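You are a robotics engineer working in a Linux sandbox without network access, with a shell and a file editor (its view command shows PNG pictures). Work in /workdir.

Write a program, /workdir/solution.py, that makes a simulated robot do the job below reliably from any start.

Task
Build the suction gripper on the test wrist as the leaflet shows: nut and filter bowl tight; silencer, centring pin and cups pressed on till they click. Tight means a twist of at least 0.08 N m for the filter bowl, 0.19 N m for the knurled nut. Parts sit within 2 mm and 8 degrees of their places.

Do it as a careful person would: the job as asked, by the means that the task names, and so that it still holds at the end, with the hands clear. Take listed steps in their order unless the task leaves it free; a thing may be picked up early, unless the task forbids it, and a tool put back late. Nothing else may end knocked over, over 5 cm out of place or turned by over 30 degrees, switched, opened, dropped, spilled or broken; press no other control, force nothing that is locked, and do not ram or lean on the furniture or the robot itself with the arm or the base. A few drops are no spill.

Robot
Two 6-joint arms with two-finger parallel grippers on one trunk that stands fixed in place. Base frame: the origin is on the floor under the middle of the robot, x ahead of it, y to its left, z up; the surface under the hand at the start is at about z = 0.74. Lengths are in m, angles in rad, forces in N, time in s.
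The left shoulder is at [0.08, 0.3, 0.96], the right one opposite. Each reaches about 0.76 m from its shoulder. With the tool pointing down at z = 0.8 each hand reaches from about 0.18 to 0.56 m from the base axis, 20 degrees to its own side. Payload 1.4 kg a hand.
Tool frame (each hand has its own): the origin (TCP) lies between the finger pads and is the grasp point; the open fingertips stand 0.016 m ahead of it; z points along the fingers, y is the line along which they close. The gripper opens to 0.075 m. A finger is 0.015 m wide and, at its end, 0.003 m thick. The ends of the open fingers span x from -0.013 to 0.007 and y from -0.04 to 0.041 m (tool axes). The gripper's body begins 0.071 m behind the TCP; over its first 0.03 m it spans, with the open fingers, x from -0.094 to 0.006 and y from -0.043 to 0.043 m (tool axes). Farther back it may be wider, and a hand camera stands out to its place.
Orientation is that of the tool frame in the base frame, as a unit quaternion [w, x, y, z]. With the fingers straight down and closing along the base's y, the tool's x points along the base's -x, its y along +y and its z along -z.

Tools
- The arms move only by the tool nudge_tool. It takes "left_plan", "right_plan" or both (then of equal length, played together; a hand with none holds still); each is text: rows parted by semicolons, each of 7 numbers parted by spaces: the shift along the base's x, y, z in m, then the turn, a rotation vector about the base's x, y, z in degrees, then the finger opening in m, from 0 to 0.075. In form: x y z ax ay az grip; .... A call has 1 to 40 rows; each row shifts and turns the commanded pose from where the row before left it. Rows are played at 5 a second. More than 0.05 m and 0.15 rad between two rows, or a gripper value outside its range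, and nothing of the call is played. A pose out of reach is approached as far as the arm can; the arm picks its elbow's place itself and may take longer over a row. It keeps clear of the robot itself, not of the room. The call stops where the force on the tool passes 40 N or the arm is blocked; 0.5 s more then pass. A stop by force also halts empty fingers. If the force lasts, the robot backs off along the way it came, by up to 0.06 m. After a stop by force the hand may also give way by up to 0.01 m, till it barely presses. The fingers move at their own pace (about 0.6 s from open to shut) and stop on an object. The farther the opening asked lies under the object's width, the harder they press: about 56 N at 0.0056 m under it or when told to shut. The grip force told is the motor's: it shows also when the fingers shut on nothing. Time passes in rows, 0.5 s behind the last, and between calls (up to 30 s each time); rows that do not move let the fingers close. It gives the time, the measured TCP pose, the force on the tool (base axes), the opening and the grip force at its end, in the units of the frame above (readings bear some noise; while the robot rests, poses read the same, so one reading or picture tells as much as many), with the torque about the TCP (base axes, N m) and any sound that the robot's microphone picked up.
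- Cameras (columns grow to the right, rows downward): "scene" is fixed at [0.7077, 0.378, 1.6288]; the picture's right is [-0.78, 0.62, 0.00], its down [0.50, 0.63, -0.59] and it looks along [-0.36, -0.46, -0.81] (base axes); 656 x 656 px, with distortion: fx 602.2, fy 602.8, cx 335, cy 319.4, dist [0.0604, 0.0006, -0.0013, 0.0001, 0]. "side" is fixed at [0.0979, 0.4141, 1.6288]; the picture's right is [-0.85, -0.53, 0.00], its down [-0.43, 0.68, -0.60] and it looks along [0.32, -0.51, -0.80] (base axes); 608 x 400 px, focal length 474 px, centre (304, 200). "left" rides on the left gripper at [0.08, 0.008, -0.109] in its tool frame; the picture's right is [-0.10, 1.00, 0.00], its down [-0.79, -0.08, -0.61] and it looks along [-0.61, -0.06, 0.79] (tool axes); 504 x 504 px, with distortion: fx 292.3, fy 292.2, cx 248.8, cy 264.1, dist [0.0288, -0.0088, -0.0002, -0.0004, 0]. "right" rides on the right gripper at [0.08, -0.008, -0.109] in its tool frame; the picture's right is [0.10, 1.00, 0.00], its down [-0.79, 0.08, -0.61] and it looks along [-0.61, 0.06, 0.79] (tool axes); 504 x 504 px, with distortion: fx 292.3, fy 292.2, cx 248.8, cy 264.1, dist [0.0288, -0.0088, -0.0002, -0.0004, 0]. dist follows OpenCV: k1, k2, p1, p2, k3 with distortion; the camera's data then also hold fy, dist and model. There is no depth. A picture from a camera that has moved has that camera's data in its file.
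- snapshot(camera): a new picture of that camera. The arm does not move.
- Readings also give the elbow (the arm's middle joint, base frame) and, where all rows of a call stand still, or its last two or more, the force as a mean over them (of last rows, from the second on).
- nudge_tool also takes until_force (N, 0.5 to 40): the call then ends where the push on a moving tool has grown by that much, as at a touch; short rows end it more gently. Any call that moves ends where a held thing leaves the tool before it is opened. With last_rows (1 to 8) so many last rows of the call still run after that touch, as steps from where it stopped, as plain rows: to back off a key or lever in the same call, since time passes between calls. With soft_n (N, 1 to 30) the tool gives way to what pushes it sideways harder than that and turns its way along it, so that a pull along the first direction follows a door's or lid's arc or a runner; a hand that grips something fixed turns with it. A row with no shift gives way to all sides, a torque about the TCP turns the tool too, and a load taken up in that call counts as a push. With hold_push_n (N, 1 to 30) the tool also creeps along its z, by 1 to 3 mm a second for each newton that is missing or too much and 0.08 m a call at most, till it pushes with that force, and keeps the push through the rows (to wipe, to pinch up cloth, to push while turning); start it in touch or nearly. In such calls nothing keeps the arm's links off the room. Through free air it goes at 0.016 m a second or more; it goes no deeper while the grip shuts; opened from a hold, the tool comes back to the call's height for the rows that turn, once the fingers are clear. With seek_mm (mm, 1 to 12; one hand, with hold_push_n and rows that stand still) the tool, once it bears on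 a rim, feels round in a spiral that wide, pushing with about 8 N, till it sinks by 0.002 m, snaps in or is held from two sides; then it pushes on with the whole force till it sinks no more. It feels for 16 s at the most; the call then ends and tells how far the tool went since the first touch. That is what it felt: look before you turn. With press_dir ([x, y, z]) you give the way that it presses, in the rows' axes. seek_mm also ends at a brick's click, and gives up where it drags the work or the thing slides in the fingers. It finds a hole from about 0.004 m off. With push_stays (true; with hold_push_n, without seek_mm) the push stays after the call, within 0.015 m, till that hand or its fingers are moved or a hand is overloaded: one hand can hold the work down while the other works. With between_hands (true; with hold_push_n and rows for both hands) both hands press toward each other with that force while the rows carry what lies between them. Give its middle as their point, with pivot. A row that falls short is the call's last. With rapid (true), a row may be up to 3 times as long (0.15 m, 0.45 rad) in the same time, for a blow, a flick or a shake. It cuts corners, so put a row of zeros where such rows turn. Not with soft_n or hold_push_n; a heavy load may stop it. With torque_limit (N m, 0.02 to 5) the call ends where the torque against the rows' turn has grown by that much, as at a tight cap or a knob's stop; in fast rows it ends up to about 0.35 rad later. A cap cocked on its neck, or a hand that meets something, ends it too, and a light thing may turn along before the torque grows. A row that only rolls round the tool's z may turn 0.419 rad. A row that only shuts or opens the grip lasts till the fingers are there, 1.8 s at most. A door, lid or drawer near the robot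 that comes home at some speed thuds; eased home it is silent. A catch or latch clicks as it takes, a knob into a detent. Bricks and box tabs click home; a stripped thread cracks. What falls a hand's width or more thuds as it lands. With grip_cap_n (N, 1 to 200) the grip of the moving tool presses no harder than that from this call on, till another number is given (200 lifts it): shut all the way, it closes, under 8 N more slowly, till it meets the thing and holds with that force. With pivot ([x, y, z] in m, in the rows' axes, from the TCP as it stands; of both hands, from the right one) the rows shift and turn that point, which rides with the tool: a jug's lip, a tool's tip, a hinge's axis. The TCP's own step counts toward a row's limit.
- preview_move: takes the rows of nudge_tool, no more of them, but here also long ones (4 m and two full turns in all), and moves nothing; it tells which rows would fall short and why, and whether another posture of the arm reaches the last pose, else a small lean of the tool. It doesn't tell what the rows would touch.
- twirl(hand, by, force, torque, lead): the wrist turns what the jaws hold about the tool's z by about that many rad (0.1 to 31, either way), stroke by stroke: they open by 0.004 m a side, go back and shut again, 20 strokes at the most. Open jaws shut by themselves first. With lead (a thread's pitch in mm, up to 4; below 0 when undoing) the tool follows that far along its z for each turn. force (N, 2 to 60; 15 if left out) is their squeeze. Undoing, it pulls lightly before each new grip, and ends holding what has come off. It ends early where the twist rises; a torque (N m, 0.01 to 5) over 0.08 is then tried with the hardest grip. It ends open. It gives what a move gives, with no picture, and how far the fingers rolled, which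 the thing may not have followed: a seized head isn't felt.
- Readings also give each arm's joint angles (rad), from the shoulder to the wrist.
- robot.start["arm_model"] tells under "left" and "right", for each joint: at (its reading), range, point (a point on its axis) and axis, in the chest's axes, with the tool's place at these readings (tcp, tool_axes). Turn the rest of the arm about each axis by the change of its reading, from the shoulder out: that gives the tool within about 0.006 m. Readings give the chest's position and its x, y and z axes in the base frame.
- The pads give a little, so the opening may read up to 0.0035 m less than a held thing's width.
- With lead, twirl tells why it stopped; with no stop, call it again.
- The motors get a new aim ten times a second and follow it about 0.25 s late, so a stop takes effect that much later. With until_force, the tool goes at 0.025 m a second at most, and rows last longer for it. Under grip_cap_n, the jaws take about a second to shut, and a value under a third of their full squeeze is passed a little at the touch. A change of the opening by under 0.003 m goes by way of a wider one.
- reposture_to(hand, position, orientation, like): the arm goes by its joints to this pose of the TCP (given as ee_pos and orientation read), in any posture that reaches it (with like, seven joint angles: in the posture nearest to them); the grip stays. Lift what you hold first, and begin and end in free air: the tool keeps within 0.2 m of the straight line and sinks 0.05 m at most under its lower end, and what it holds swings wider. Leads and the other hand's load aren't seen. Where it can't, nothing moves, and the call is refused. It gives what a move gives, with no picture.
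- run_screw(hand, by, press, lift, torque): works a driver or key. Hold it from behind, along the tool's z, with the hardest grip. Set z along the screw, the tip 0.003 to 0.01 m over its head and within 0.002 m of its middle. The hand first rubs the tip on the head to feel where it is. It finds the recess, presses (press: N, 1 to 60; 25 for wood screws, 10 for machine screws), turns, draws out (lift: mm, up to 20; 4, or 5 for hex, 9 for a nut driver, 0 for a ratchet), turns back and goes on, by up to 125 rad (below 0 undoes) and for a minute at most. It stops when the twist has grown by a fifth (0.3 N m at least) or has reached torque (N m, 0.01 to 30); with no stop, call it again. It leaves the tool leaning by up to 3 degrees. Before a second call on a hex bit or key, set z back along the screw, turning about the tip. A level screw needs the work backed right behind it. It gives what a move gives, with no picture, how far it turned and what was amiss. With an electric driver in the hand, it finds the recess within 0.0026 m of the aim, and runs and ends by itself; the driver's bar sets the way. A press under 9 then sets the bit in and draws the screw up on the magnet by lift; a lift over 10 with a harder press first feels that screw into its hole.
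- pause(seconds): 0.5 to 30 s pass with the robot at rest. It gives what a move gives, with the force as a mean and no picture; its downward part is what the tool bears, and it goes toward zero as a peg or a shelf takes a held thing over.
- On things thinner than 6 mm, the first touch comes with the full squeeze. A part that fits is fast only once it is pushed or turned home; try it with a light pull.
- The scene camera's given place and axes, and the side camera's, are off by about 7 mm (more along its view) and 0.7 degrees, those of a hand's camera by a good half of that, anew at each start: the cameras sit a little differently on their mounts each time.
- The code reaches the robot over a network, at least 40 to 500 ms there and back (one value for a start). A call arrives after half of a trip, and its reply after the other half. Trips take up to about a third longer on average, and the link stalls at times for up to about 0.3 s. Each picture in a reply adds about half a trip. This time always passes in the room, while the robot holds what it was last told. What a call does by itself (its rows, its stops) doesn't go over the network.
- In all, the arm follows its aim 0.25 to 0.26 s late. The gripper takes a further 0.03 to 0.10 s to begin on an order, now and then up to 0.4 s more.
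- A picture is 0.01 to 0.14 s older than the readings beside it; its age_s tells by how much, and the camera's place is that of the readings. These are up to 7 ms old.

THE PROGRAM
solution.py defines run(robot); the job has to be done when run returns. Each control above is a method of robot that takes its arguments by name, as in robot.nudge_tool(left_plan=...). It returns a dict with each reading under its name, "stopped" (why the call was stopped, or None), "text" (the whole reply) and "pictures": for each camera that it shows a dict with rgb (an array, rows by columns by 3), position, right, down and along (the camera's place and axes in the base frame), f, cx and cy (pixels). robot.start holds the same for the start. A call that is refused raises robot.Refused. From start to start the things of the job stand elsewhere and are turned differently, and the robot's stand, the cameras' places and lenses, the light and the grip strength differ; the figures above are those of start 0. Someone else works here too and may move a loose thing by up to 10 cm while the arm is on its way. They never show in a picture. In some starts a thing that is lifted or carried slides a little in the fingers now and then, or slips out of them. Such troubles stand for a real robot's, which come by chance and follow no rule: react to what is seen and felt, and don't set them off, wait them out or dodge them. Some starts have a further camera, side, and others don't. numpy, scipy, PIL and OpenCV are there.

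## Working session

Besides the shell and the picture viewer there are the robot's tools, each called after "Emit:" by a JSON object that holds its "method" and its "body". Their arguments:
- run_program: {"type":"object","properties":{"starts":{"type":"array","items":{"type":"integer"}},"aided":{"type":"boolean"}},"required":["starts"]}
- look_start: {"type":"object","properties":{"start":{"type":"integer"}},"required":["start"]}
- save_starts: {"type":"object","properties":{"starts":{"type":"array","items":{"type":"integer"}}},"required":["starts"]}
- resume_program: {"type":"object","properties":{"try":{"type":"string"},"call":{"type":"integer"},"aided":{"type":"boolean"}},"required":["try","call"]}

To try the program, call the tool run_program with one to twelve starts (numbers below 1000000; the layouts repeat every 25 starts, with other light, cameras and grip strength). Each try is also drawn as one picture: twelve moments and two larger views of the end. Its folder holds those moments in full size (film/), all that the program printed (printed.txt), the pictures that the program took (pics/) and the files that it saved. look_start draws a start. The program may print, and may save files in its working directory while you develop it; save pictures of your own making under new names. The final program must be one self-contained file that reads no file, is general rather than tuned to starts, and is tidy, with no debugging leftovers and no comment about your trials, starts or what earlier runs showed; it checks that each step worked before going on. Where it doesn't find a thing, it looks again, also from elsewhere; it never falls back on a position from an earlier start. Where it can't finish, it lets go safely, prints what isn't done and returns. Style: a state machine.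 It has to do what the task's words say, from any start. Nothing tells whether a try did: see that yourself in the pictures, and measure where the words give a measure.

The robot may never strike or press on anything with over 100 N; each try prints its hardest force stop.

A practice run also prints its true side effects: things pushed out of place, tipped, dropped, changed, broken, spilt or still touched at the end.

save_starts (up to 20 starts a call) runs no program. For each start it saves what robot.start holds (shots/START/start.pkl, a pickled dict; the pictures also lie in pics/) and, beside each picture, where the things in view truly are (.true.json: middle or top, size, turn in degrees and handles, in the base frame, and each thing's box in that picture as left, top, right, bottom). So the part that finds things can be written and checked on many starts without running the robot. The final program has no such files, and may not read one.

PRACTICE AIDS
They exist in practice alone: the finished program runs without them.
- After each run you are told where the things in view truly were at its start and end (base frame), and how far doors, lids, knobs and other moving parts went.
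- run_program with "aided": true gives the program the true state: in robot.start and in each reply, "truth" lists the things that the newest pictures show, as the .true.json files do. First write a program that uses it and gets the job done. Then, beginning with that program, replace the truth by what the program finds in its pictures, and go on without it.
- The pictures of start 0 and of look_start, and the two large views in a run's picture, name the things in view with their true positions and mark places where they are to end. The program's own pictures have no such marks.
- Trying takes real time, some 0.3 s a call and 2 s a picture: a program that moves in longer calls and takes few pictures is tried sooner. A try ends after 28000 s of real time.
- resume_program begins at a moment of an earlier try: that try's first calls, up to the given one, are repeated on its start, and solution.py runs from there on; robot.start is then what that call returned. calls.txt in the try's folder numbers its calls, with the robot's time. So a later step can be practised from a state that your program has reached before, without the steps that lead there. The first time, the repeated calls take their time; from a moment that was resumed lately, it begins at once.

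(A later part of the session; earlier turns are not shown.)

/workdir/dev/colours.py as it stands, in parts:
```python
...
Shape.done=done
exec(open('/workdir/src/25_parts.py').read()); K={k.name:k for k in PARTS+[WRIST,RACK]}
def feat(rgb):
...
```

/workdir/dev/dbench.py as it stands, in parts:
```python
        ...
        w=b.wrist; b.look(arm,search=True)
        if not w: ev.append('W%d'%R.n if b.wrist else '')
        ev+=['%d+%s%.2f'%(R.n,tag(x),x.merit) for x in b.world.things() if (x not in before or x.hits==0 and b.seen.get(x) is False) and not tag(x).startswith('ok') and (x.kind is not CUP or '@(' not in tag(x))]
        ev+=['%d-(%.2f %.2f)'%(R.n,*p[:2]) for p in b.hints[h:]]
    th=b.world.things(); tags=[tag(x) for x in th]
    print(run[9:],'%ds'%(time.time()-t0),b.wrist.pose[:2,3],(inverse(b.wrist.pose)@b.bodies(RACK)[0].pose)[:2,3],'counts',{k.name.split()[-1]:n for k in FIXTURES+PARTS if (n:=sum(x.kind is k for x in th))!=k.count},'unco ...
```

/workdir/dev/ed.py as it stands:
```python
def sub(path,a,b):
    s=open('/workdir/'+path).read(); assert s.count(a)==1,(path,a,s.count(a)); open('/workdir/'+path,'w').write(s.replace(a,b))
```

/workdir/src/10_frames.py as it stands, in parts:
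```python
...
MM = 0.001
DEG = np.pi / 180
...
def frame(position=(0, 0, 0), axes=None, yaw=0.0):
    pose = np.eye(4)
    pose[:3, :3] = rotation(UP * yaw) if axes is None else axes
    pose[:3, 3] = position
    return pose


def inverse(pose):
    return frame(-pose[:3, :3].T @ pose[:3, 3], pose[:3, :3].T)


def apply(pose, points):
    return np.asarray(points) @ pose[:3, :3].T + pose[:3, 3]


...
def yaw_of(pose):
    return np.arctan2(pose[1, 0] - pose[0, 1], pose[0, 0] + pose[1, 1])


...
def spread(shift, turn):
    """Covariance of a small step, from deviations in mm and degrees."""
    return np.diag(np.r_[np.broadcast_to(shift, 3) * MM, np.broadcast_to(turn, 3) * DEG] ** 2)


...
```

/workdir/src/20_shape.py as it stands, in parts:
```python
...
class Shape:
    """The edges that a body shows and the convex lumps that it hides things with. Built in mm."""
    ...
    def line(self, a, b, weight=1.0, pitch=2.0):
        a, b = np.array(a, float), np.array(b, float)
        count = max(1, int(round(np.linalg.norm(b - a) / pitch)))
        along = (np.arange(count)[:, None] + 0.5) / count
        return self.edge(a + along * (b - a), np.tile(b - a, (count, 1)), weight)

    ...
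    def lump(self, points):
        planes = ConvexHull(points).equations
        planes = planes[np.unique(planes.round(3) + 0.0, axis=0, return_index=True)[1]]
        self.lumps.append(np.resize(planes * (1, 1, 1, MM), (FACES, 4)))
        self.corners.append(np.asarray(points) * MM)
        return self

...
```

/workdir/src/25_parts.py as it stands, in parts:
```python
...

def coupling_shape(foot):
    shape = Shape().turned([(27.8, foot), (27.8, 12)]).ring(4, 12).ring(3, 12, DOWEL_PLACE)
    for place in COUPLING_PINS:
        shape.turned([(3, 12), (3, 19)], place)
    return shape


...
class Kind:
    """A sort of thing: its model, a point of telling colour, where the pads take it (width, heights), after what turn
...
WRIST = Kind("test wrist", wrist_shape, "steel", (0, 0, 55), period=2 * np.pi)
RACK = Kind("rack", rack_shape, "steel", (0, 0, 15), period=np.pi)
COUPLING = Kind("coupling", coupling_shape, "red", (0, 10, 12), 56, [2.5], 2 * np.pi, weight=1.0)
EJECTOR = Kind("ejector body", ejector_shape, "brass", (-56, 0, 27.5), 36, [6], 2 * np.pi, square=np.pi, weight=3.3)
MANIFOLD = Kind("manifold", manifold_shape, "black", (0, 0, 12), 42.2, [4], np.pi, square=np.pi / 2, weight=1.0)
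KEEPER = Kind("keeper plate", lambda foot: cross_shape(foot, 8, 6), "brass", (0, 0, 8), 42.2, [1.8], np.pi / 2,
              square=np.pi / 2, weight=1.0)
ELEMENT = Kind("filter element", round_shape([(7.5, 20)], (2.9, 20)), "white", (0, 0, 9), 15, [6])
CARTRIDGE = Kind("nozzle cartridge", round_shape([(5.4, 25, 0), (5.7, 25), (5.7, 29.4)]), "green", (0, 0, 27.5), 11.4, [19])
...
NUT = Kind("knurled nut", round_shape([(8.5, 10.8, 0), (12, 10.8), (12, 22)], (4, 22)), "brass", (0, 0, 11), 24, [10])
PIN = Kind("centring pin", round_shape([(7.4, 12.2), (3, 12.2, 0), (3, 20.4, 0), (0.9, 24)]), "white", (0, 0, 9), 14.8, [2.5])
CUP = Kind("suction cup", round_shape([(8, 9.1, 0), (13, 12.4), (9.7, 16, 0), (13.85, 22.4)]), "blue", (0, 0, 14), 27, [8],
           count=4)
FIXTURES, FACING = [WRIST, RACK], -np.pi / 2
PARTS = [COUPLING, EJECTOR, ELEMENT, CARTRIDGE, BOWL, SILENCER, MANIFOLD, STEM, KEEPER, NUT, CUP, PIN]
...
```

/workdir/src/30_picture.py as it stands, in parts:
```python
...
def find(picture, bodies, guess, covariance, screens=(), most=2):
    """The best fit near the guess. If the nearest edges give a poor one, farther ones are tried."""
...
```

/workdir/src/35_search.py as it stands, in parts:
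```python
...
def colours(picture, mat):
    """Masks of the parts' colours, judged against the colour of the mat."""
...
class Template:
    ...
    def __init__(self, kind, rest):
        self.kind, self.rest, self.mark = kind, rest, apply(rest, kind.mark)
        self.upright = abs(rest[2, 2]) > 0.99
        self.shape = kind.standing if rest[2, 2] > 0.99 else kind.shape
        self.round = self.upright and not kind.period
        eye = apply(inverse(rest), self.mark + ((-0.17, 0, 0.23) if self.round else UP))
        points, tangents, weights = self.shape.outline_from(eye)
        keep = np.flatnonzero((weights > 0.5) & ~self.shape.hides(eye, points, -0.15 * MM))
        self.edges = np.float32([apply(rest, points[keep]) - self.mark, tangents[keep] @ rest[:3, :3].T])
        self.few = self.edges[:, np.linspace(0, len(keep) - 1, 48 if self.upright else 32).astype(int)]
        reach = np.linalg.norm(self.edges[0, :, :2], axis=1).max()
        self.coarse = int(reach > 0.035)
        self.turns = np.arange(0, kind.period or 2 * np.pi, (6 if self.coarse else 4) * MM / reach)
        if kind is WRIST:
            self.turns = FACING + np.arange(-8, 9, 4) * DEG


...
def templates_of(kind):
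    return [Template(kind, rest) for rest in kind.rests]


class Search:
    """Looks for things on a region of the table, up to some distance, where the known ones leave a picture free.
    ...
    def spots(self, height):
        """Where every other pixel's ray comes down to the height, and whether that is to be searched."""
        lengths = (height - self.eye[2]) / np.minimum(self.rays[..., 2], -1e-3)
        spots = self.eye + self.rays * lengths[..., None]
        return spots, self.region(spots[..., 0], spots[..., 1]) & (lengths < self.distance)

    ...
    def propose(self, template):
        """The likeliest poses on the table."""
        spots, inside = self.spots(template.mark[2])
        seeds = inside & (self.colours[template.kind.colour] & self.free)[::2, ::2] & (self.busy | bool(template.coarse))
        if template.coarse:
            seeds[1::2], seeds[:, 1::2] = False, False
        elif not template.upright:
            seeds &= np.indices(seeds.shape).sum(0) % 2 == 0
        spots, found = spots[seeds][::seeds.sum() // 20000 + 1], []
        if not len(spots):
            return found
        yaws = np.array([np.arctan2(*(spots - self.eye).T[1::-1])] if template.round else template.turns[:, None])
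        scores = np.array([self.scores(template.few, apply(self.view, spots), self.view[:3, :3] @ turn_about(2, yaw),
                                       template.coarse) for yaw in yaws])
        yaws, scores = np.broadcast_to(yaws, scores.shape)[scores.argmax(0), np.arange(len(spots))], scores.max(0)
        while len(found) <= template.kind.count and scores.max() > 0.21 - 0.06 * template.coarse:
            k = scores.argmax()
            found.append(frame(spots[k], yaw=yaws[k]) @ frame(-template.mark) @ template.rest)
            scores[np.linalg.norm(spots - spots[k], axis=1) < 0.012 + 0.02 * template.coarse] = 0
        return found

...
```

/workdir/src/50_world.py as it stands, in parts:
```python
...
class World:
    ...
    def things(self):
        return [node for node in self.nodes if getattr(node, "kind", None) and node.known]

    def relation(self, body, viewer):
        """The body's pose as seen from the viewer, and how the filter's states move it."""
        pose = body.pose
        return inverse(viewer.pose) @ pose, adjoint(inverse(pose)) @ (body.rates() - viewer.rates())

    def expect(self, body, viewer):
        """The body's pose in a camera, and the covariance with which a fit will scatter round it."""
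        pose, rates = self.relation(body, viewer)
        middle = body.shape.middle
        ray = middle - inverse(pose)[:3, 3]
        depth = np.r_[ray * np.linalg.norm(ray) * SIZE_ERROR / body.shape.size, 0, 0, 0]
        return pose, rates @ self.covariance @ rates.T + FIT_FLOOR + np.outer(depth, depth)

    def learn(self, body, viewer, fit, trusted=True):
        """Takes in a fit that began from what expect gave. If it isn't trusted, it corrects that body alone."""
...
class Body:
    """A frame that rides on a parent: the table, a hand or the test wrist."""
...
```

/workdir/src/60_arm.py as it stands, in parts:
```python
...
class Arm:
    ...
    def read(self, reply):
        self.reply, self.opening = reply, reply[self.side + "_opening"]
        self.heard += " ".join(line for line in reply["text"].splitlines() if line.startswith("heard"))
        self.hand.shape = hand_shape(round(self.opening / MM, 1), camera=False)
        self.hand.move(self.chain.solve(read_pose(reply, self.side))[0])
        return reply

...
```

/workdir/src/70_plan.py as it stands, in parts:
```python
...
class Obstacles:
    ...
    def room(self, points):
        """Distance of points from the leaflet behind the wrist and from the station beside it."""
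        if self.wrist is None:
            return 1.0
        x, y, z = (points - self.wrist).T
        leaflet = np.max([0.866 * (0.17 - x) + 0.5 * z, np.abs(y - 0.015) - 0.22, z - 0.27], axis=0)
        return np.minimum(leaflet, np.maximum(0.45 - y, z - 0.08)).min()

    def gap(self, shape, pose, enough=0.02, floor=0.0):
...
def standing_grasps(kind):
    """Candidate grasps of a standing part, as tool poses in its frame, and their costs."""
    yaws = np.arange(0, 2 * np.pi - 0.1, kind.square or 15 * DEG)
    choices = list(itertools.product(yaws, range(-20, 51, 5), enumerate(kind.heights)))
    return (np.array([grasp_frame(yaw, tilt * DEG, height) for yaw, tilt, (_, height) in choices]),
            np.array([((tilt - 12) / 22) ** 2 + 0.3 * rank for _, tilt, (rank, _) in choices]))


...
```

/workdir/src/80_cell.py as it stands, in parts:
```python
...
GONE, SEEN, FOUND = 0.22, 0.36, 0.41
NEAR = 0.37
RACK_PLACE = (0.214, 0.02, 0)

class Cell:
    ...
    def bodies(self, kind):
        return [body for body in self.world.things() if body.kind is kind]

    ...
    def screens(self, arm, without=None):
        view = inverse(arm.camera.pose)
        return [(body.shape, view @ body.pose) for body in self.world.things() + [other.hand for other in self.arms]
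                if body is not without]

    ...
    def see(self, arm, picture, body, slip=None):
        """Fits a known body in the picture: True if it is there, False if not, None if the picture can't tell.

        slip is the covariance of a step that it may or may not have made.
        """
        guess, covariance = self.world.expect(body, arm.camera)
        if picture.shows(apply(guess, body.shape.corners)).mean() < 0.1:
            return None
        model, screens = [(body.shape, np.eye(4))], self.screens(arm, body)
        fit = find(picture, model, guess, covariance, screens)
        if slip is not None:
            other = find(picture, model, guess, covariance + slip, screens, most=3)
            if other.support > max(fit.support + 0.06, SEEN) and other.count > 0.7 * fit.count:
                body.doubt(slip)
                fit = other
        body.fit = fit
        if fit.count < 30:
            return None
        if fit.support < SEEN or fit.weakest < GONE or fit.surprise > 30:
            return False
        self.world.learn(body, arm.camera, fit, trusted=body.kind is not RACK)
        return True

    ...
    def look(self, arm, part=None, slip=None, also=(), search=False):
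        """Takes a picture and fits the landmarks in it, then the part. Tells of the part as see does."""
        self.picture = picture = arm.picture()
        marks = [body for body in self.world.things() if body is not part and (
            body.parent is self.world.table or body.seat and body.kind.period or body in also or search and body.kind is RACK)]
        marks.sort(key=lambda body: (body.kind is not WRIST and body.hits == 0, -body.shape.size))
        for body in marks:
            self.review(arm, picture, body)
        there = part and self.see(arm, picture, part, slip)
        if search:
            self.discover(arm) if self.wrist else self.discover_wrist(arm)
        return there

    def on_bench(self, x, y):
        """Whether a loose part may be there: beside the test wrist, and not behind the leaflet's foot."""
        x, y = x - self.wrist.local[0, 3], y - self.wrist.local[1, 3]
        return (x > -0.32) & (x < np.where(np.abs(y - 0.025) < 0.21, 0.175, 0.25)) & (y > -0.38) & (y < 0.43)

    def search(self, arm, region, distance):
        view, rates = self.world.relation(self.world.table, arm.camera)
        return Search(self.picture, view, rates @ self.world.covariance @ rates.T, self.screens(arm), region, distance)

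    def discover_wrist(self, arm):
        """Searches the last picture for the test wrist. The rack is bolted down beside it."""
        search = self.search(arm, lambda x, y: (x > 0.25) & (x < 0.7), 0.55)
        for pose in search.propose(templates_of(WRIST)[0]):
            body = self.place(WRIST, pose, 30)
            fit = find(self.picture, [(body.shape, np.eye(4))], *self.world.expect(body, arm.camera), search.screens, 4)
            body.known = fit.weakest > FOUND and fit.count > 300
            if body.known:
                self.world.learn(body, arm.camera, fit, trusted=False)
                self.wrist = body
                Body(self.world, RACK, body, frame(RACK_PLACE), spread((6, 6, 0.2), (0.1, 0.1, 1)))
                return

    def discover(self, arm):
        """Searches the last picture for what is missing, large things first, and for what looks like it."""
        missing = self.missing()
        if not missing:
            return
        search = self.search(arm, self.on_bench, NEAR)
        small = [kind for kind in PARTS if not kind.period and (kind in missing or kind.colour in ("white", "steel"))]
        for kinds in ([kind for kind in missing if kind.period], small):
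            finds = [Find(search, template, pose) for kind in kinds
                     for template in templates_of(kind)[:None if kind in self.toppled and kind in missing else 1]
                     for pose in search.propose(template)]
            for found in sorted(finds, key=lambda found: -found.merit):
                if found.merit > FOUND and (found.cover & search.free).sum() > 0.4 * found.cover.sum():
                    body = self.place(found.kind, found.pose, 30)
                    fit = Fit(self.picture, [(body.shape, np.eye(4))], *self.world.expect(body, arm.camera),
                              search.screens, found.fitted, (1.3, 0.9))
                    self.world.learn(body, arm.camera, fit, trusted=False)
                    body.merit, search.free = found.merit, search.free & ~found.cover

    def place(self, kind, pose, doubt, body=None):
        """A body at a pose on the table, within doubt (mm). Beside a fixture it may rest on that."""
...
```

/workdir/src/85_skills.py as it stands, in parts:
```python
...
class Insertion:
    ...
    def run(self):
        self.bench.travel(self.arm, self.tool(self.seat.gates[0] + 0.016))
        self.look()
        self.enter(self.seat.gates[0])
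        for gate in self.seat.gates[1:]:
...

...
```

View /workdir/v/a.png

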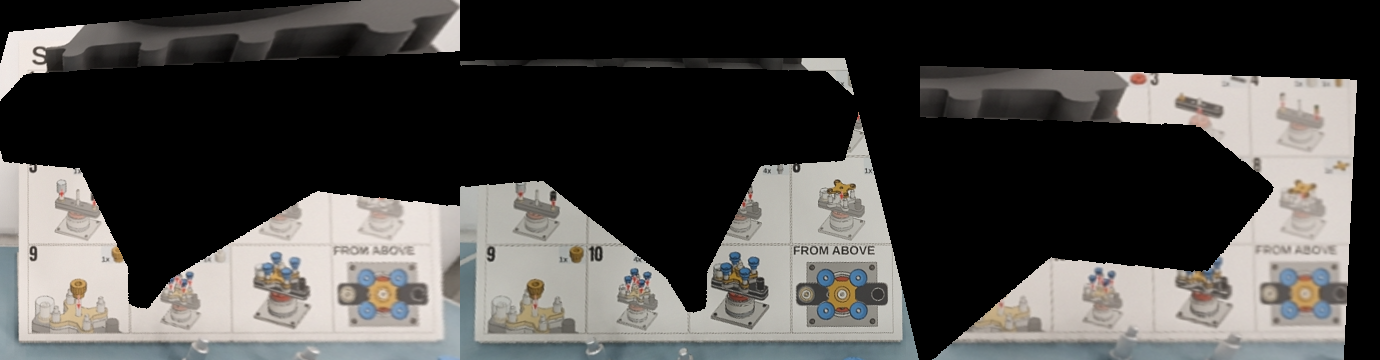

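```bash
cd /workdir && sed -n 24,118p src/20_shape.py
```

```text
class Shape:
    """The edges that a body shows and the convex lumps that it hides things with. Built in mm."""

    def __init__(self):
        self.edges, self.walls, self.lumps, self.corners = [], [], [], []

    def edge(self, points, tangents, weight=1.0):
        self.edges.append(np.c_[points * MM, unit(tangents), np.full(len(points), weight)])
        return self

    def line(self, a, b, weight=1.0, pitch=2.0):
        a, b = np.array(a, float), np.array(b, float)
        count = max(1, int(round(np.linalg.norm(b - a) / pitch)))
        along = (np.arange(count)[:, None] + 0.5) / count
        return self.edge(a + along * (b - a), np.tile(b - a, (count, 1)), weight)

    def ring(self, radius, z, at=(0, 0), weight=1.0):
        points = circle(radius, at)
        return self.edge(at_height(points, z), np.cross(UP, at_height(points - at, 0)), weight)

    def outline(self, polygon, z, weight=1.0):
        for a, b in zip(at_height(polygon, z), np.roll(at_height(polygon, z), -1, axis=0)):
            self.line(a, b, weight)
        return self

    def lump(self, points):
        planes = ConvexHull(points).equations
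        planes = planes[np.unique(planes.round(3) + 0.0, axis=0, return_index=True)[1]]
        self.lumps.append(np.resize(planes * (1, 1, 1, MM), (FACES, 4)))
        self.corners.append(np.asarray(points) * MM)
        return self

    def prism(self, polygon, low, high):
        return self.lump(np.vstack([at_height(polygon, low), at_height(polygon, high)]))

    def turned(self, profile, at=(0, 0), weight=1.0):
        """A body of revolution from (radius, height[, weight of its ring]) corners, bottom up."""
        for corner in profile:
            if corner[2:] != (0,):
                self.ring(corner[0], corner[1], at, weight * (corner[2:] or (1,))[0])
        for (r0, z0, *_), (r1, z1, *_) in zip(profile, profile[1:]):
            if z1 - z0 > 0.2:
                count = max(1, int(round((z1 - z0) / 1.3)))
                along = (np.arange(count) + 0.5) / count
                self.walls += [(at[0] * MM, at[1] * MM, (r0 + s * (r1 - r0)) * MM, (z0 + s * (z1 - z0)) * MM,
                                (r1 - r0) / (z1 - z0), weight) for s in along]
                self.lump(np.vstack([at_height(circle(r0, at, 16), z0), at_height(circle(r1, at, 16), z1)]))
        return self

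    def done(self):
        self.edges = np.vstack(self.edges) if self.edges else np.zeros((0, 7))
        self.walls = np.array(self.walls).reshape(-1, 6)
        self.lumps = np.array(self.lumps)
        self.pieces, self.corners = self.corners, np.vstack(self.corners)
        self.middle = (self.corners.min(0) + self.corners.max(0)) / 2
        self.size = np.linalg.norm(self.corners - self.middle, axis=1).max()
        self.height = self.corners[:, 2].max()
        self.radius = np.linalg.norm(self.corners[:, :2], axis=1).max()
        sides = [self.walls[::3, [0, 1, 3]] + self.walls[::3, 2:3] * (x, y, 0) for x, y in circle(1, count=6)]
        self.skin = np.vstack([self.edges[::3, :3]] + sides)
        return self

    def outline_from(self, eye):
        """Edge points, their tangents and weights, with the round walls' contours as seen from eye."""
        centre, radius, z, slope, weight = self.walls[:, :2], *self.walls[:, 2:].T
        toward = eye[:2] - centre
        cosine = (radius + slope * (eye[2] - z)) / np.maximum(np.linalg.norm(toward, axis=1), 1e-9)
        rows = [self.edges]
        for side in (-1, 1):
            angle = np.arctan2(toward[:, 1], toward[:, 0]) + side * np.arccos(np.clip(cosine, -1, 1))
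            out = np.c_[np.cos(angle), np.sin(angle)]
            rows.append(np.c_[centre + out * radius[:, None], z, unit(np.c_[out * slope[:, None], np.ones(len(z))]),
                              weight * (np.abs(cosine) < 0.98)])
        rows = np.vstack(rows)
        return rows[:, :3], rows[:, 3:6], rows[:, 6]

    def hides(self, eye, points, margin):
        """Which points the body, grown by margin, hides from eye."""
        hidden = np.zeros(len(points), bool)
        rays = points - eye
        along = np.clip(rays @ (self.middle - eye) / (rays ** 2).sum(1), 0, 1)
        near = np.linalg.norm(eye + along[:, None] * rays - self.middle, axis=1) < self.size + max(margin, 0)
        if near.any():
            start = (self.lumps[..., :3] @ eye + self.lumps[..., 3] - margin)[..., None]
            rate = self.lumps[..., :3] @ rays[near].T
            crossing = -start / np.where(np.abs(rate) < 1e-12, 1e-12, rate)
            enter = np.where(rate <= -1e-12, crossing, 0).max(1)
            leave = np.where(rate > -1e-12, crossing, 1).min(1)
            hidden[near] = (enter < leave).any(0)
        return hidden

    def distance(self, points):
        """About how far the points lie outside the body."""
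        return (self.lumps[..., :3] @ points.T + self.lumps[..., 3:]).max(1).min(0)
```

```bash
cd /workdir && export OMP_NUM_THREADS=1 OPENBLAS_NUM_THREADS=1
python - <<'E'
import sys; sys.path.insert(0,'dev')
from ed import sub
sub('src/25_parts.py','''def coupling_shape(foot):''','''def board_shape(foot):
    """The leaflet's board, which leans back on a stand."""
    low, halfway, top = (np.array([(-211, 0, 2), (211, 0, 2)]) + np.array([0, 0.5, 0.866]) * h for h in (0, 200, 310))
    shape = Shape().line(*low, pitch=3).line(low[0], halfway[0], pitch=3).line(low[1], halfway[1], pitch=3)
    return shape.lump(np.vstack([low, top, low * (1, 1, 0), top * (1, 1, 0)]))


def coupling_shape(foot):''')
sub('src/25_parts.py','''COUPLING = Kind(''','''BOARD = Kind("leaflet", board_shape, "white", (0, 0, 2), period=2 * np.pi)
COUPLING = Kind(''')
sub('src/25_parts.py','[WRIST, RACK], -np','[WRIST, RACK, BOARD], -np')
sub('src/25_parts.py','56, [2.5], 2','56, [2.5, 5], 2')
sub('src/25_parts.py','36, [6], 2','36, [6, 11], 2')
sub('src/25_parts.py','42.2, [4], np','42.2, [4, 6], np')
sub('src/25_parts.py','15, [6])','15, [6, 11])')
sub('src/25_parts.py','14.8, [2.5])','14.8, [2.5, 6])')
sub('src/70_plan.py','+ 0.3 * rank','+ 0.8 * rank')
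sub('src/35_search.py','''        self.turns = np.arange(0, kind.period or 2 * np.pi, (6 if self.coarse else 4) * MM / reach)
        if kind is WRIST:
            self.turns = FACING + np.arange(-8, 9, 4) * DEG
''','''        turns = (FACING - 10 * DEG, FACING + 12 * DEG) if kind in FIXTURES else (0, kind.period or 2 * np.pi)
        self.turns = np.arange(*turns, (6 if self.coarse else 4) * MM / reach)
''')
sub('src/35_search.py','''        spots, inside = self.spots(template.mark[2])
        seeds = inside & (self.colours[template.kind.colour] & self.free)[::2, ::2] & (self.busy | bool(template.coarse))
''','''        spots, seeds = self.spots(template.mark[2])
        if template.kind not in FIXTURES:
            seeds &= (self.colours[template.kind.colour] & self.free)[::2, ::2] & (self.busy | bool(template.coarse))
''')
s=open('src/80_cell.py').read()
a=s.index('    def on_bench'); b=s.index('    def discover(self')
s=s[:a]+'''    def on_bench(self, x, y):
        """Whether a loose part may be there: beside the test wrist, and not under the leaflet."""
        free = (np.abs(x - self.wrist.local[0, 3] + 0.02) < 0.3) & (np.abs(y - self.wrist.local[1, 3] - 0.025) < 0.405)
        for board in self.bodies(BOARD):
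            across, back, _ = apply(inverse(board.local), np.stack([x.ravel(), y.ravel(), 0 * x.ravel()], 1)).T
            free &= ((np.abs(across) > 0.216) | (back < -0.005)).reshape(x.shape)
        return free

    def search(self, arm, region, distance):
        view, rates = self.world.relation(self.world.table, arm.camera)
        return Search(self.picture, view, rates @ self.world.covariance @ rates.T, self.screens(arm), region, distance)

    def discover_fixtures(self, arm):
        """Searches the last picture for the test wrist, with the rack bolted down beside it, and the leaflet behind."""
        if not self.wrist:
            self.wrist = self.discover_fixture(arm, WRIST, lambda x, y: (x > 0.25) & (x < 0.7), 0.55)
            if not self.wrist:
                return
            Body(self.world, RACK, self.wrist, frame(RACK_PLACE), spread((6, 6, 0.2), (0.1, 0.1, 1)))
        ahead, left = self.wrist.local[:2, 3]
        if not self.bodies(BOARD):
            self.discover_fixture(arm, BOARD, lambda x, y: (np.abs(x - ahead - 0.2) < 0.12) & (np.abs(y - left) < 0.2), 0.8)

    def discover_fixture(self, arm, kind, region, distance):
        search = self.search(arm, region, distance)
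        for pose in search.propose(templates_of(kind)[0]):
            body = self.place(kind, pose, 30)
            fit = find(self.picture, [(body.shape, np.eye(4))], *self.world.expect(body, arm.camera), search.screens, 4)
            body.known = fit.weakest > FOUND and fit.count > 0.5 * len(kind.shape.edges)
            if body.known:
                self.world.learn(body, arm.camera, fit, trusted=False)
                return body

'''+s[b:]
open('src/80_cell.py','w').write(s)
sub('src/80_cell.py','''            self.discover(arm) if self.wrist else self.discover_wrist(arm)
''','''            self.discover_fixtures(arm)
        if search and self.wrist:
            self.discover(arm)
''')
sub('src/80_cell.py','''        marks = [body for body in self.world.things() if body is not part and (
            body.parent is self.world.table or body.seat and body.kind.period or body in also or search and body.kind is RACK)]
''','''        marks = [body for body in self.world.things() if body is not part and (
            search if body.kind in ROUGH else body.parent is self.world.table or body.seat and body.kind.period or body in also)]
''')
sub('src/80_cell.py','trusted=body.kind is not RACK','trusted=body.kind not in ROUGH')
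sub('src/80_cell.py','RACK_PLACE = ','ROUGH = [RACK, BOARD]\nRACK_PLACE = ')
sub('src/80_cell.py','(body.kind is not WRIST and body.hits == 0, -body','(body.kind is not WRIST and body.hits == 0, body.kind in ROUGH, -body')
sub('src/70_plan.py','''        """Distance of points from the leaflet behind the wrist and from the station beside it."""
        if self.wrist is None:
            return 1.0
        x, y, z = (points - self.wrist).T
        leaflet = np.max([0.866 * (0.17 - x) + 0.5 * z, np.abs(y - 0.015) - 0.22, z - 0.27], axis=0)
        return np.minimum(leaflet, np.maximum(0.45 - y, z - 0.08)).min()
''','''        """Distance of points from the neighbouring station."""
        if self.wrist is None:
            return 1.0
        _, y, z = (points - self.wrist).T
        return np.maximum(0.45 - y, z - 0.08).min()
''')
sub('dev/dbench.py',"""print(run[9:],'%ds'%(time.time()-t0),b.wrist.pose[:2,3],""","""print(run[9:],'%ds'%(time.time()-t0),b.wrist.pose[:2,3],'board',[(x.pose[:2,3]-b.wrist.pose[:2,3],round(yaw_of(x.pose)/DEG+90,1),round(x.fit.support,2)) for x in b.bodies(BOARD)],""")
sub('dev/dbench.py',"""if (x not in before or x.hits==0 and b.seen.get(x) is False) and""","""if x not in before and""")
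sub('dev/dbench.py',"""        if not w: ev.append""","""        if b.bodies(BOARD) and not any(x.kind is BOARD for x in before): ev.append('B%d'%R.n)
        if not w: ev.append""")
sub('dev/dbench.py',"(inverse(b.wrist.pose)@b.bodies(RACK)[0].pose)[:2,3],","")
E
python -c "
exec(open('core.py').read()); print(len(WRIST.shape.edges),len(BOARD.shape.edges))"; ls -d runs/020_start* | xargs -P2 -n6 python dev/dbench.py 2>&1 | sed 's/np.float64//g; s/array//g' | cut -c1-330
```

```text
977 275
start2 17s [ 0.494 -0.202] board [(([0.175, 0.022]), (5.2), (0.81))] counts {} unconf 4 maxerr 3 [] EV B3 W3
start1 35s [ 0.493 -0.304] board [(([0.172, 0.018]), (-4.7), (0.88))] counts {} unconf 5 maxerr 1 [] EV B3 W3 6+silencer@(0.37 0.03|0)0.45 14-(0.37 0.03)
start20 21s [ 0.497 -0.003] board [(([ 0.122, -0.014]), (5.1), (0.81))] counts {'plate': 0} unconf 4 maxerr 6 [] EV B3 W3
start10 17s [ 0.494 -0.303] board [(([ 0.168, -0.1  ]), (-0.8), (0.81))] counts {} unconf 5 maxerr 2 [] EV B3 W3 3+cup@cup(0.40 -0.35|0)0.54 16+silencer@(0.46 -0.18|0)0.42 18-(0.46 -0.18)
start24 18s [ 0.494 -0.304] board [(([ 0.176, -0.104]), (1.0), (0.5))] counts {} unconf 4 maxerr 2 [] EV B3 W3
start11 20s [ 0.493 -0.105] board [(([ 0.193, -0.021]), (0.2), (0.61))] counts {} unconf 3 maxerr 2 [] EV B3 W3 6+silencer@(0.44 0.18|0)0.45 11-(0.44 0.18)
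start6 20s [ 0.495 -0.104] board [(([0.156, 0.038]), (-2.6), (0.69))] counts {} unconf 7 maxerr 3 [] EV B3 W3
start14 19s [ 0.493 -0.053] board [(([ 0.148, -0.035]), (2.5), (0.55))] counts {} unconf 7 maxerr 1 [] EV B3 W3
start7 30s [ 0.492 -0.055] board [(([ 0.185, -0.043]), (-1.0), (0.69))] counts {} unconf 5 maxerr 4 ['stem_@stem(0.52 -0.12|15)'] EV B3 W3 3+pin@pin(0.39 -0.23|0)0.63 24+stem_@stem(0.53 -0.12|17)0.44
start18 20s [0.491 0.047] board [(([ 0.178, -0.049]), (4.0), (0.7))] counts {} unconf 3 maxerr 3 [] EV B3 W3 3+element@pin(0.43 -0.23|0)0.52 28-(0.42 -0.22)
start9 16s [ 0.441 -0.353] board [(([ 0.159, -0.092]), (-2.7), (0.85))] counts {} unconf 7 maxerr 5 [] EV B3 W3
start19 16s [ 0.493 -0.304] board [(([ 0.168, -0.056]), (-0.1), (0.84))] counts {} unconf 4 maxerr 2 [] EV W3 B6
```

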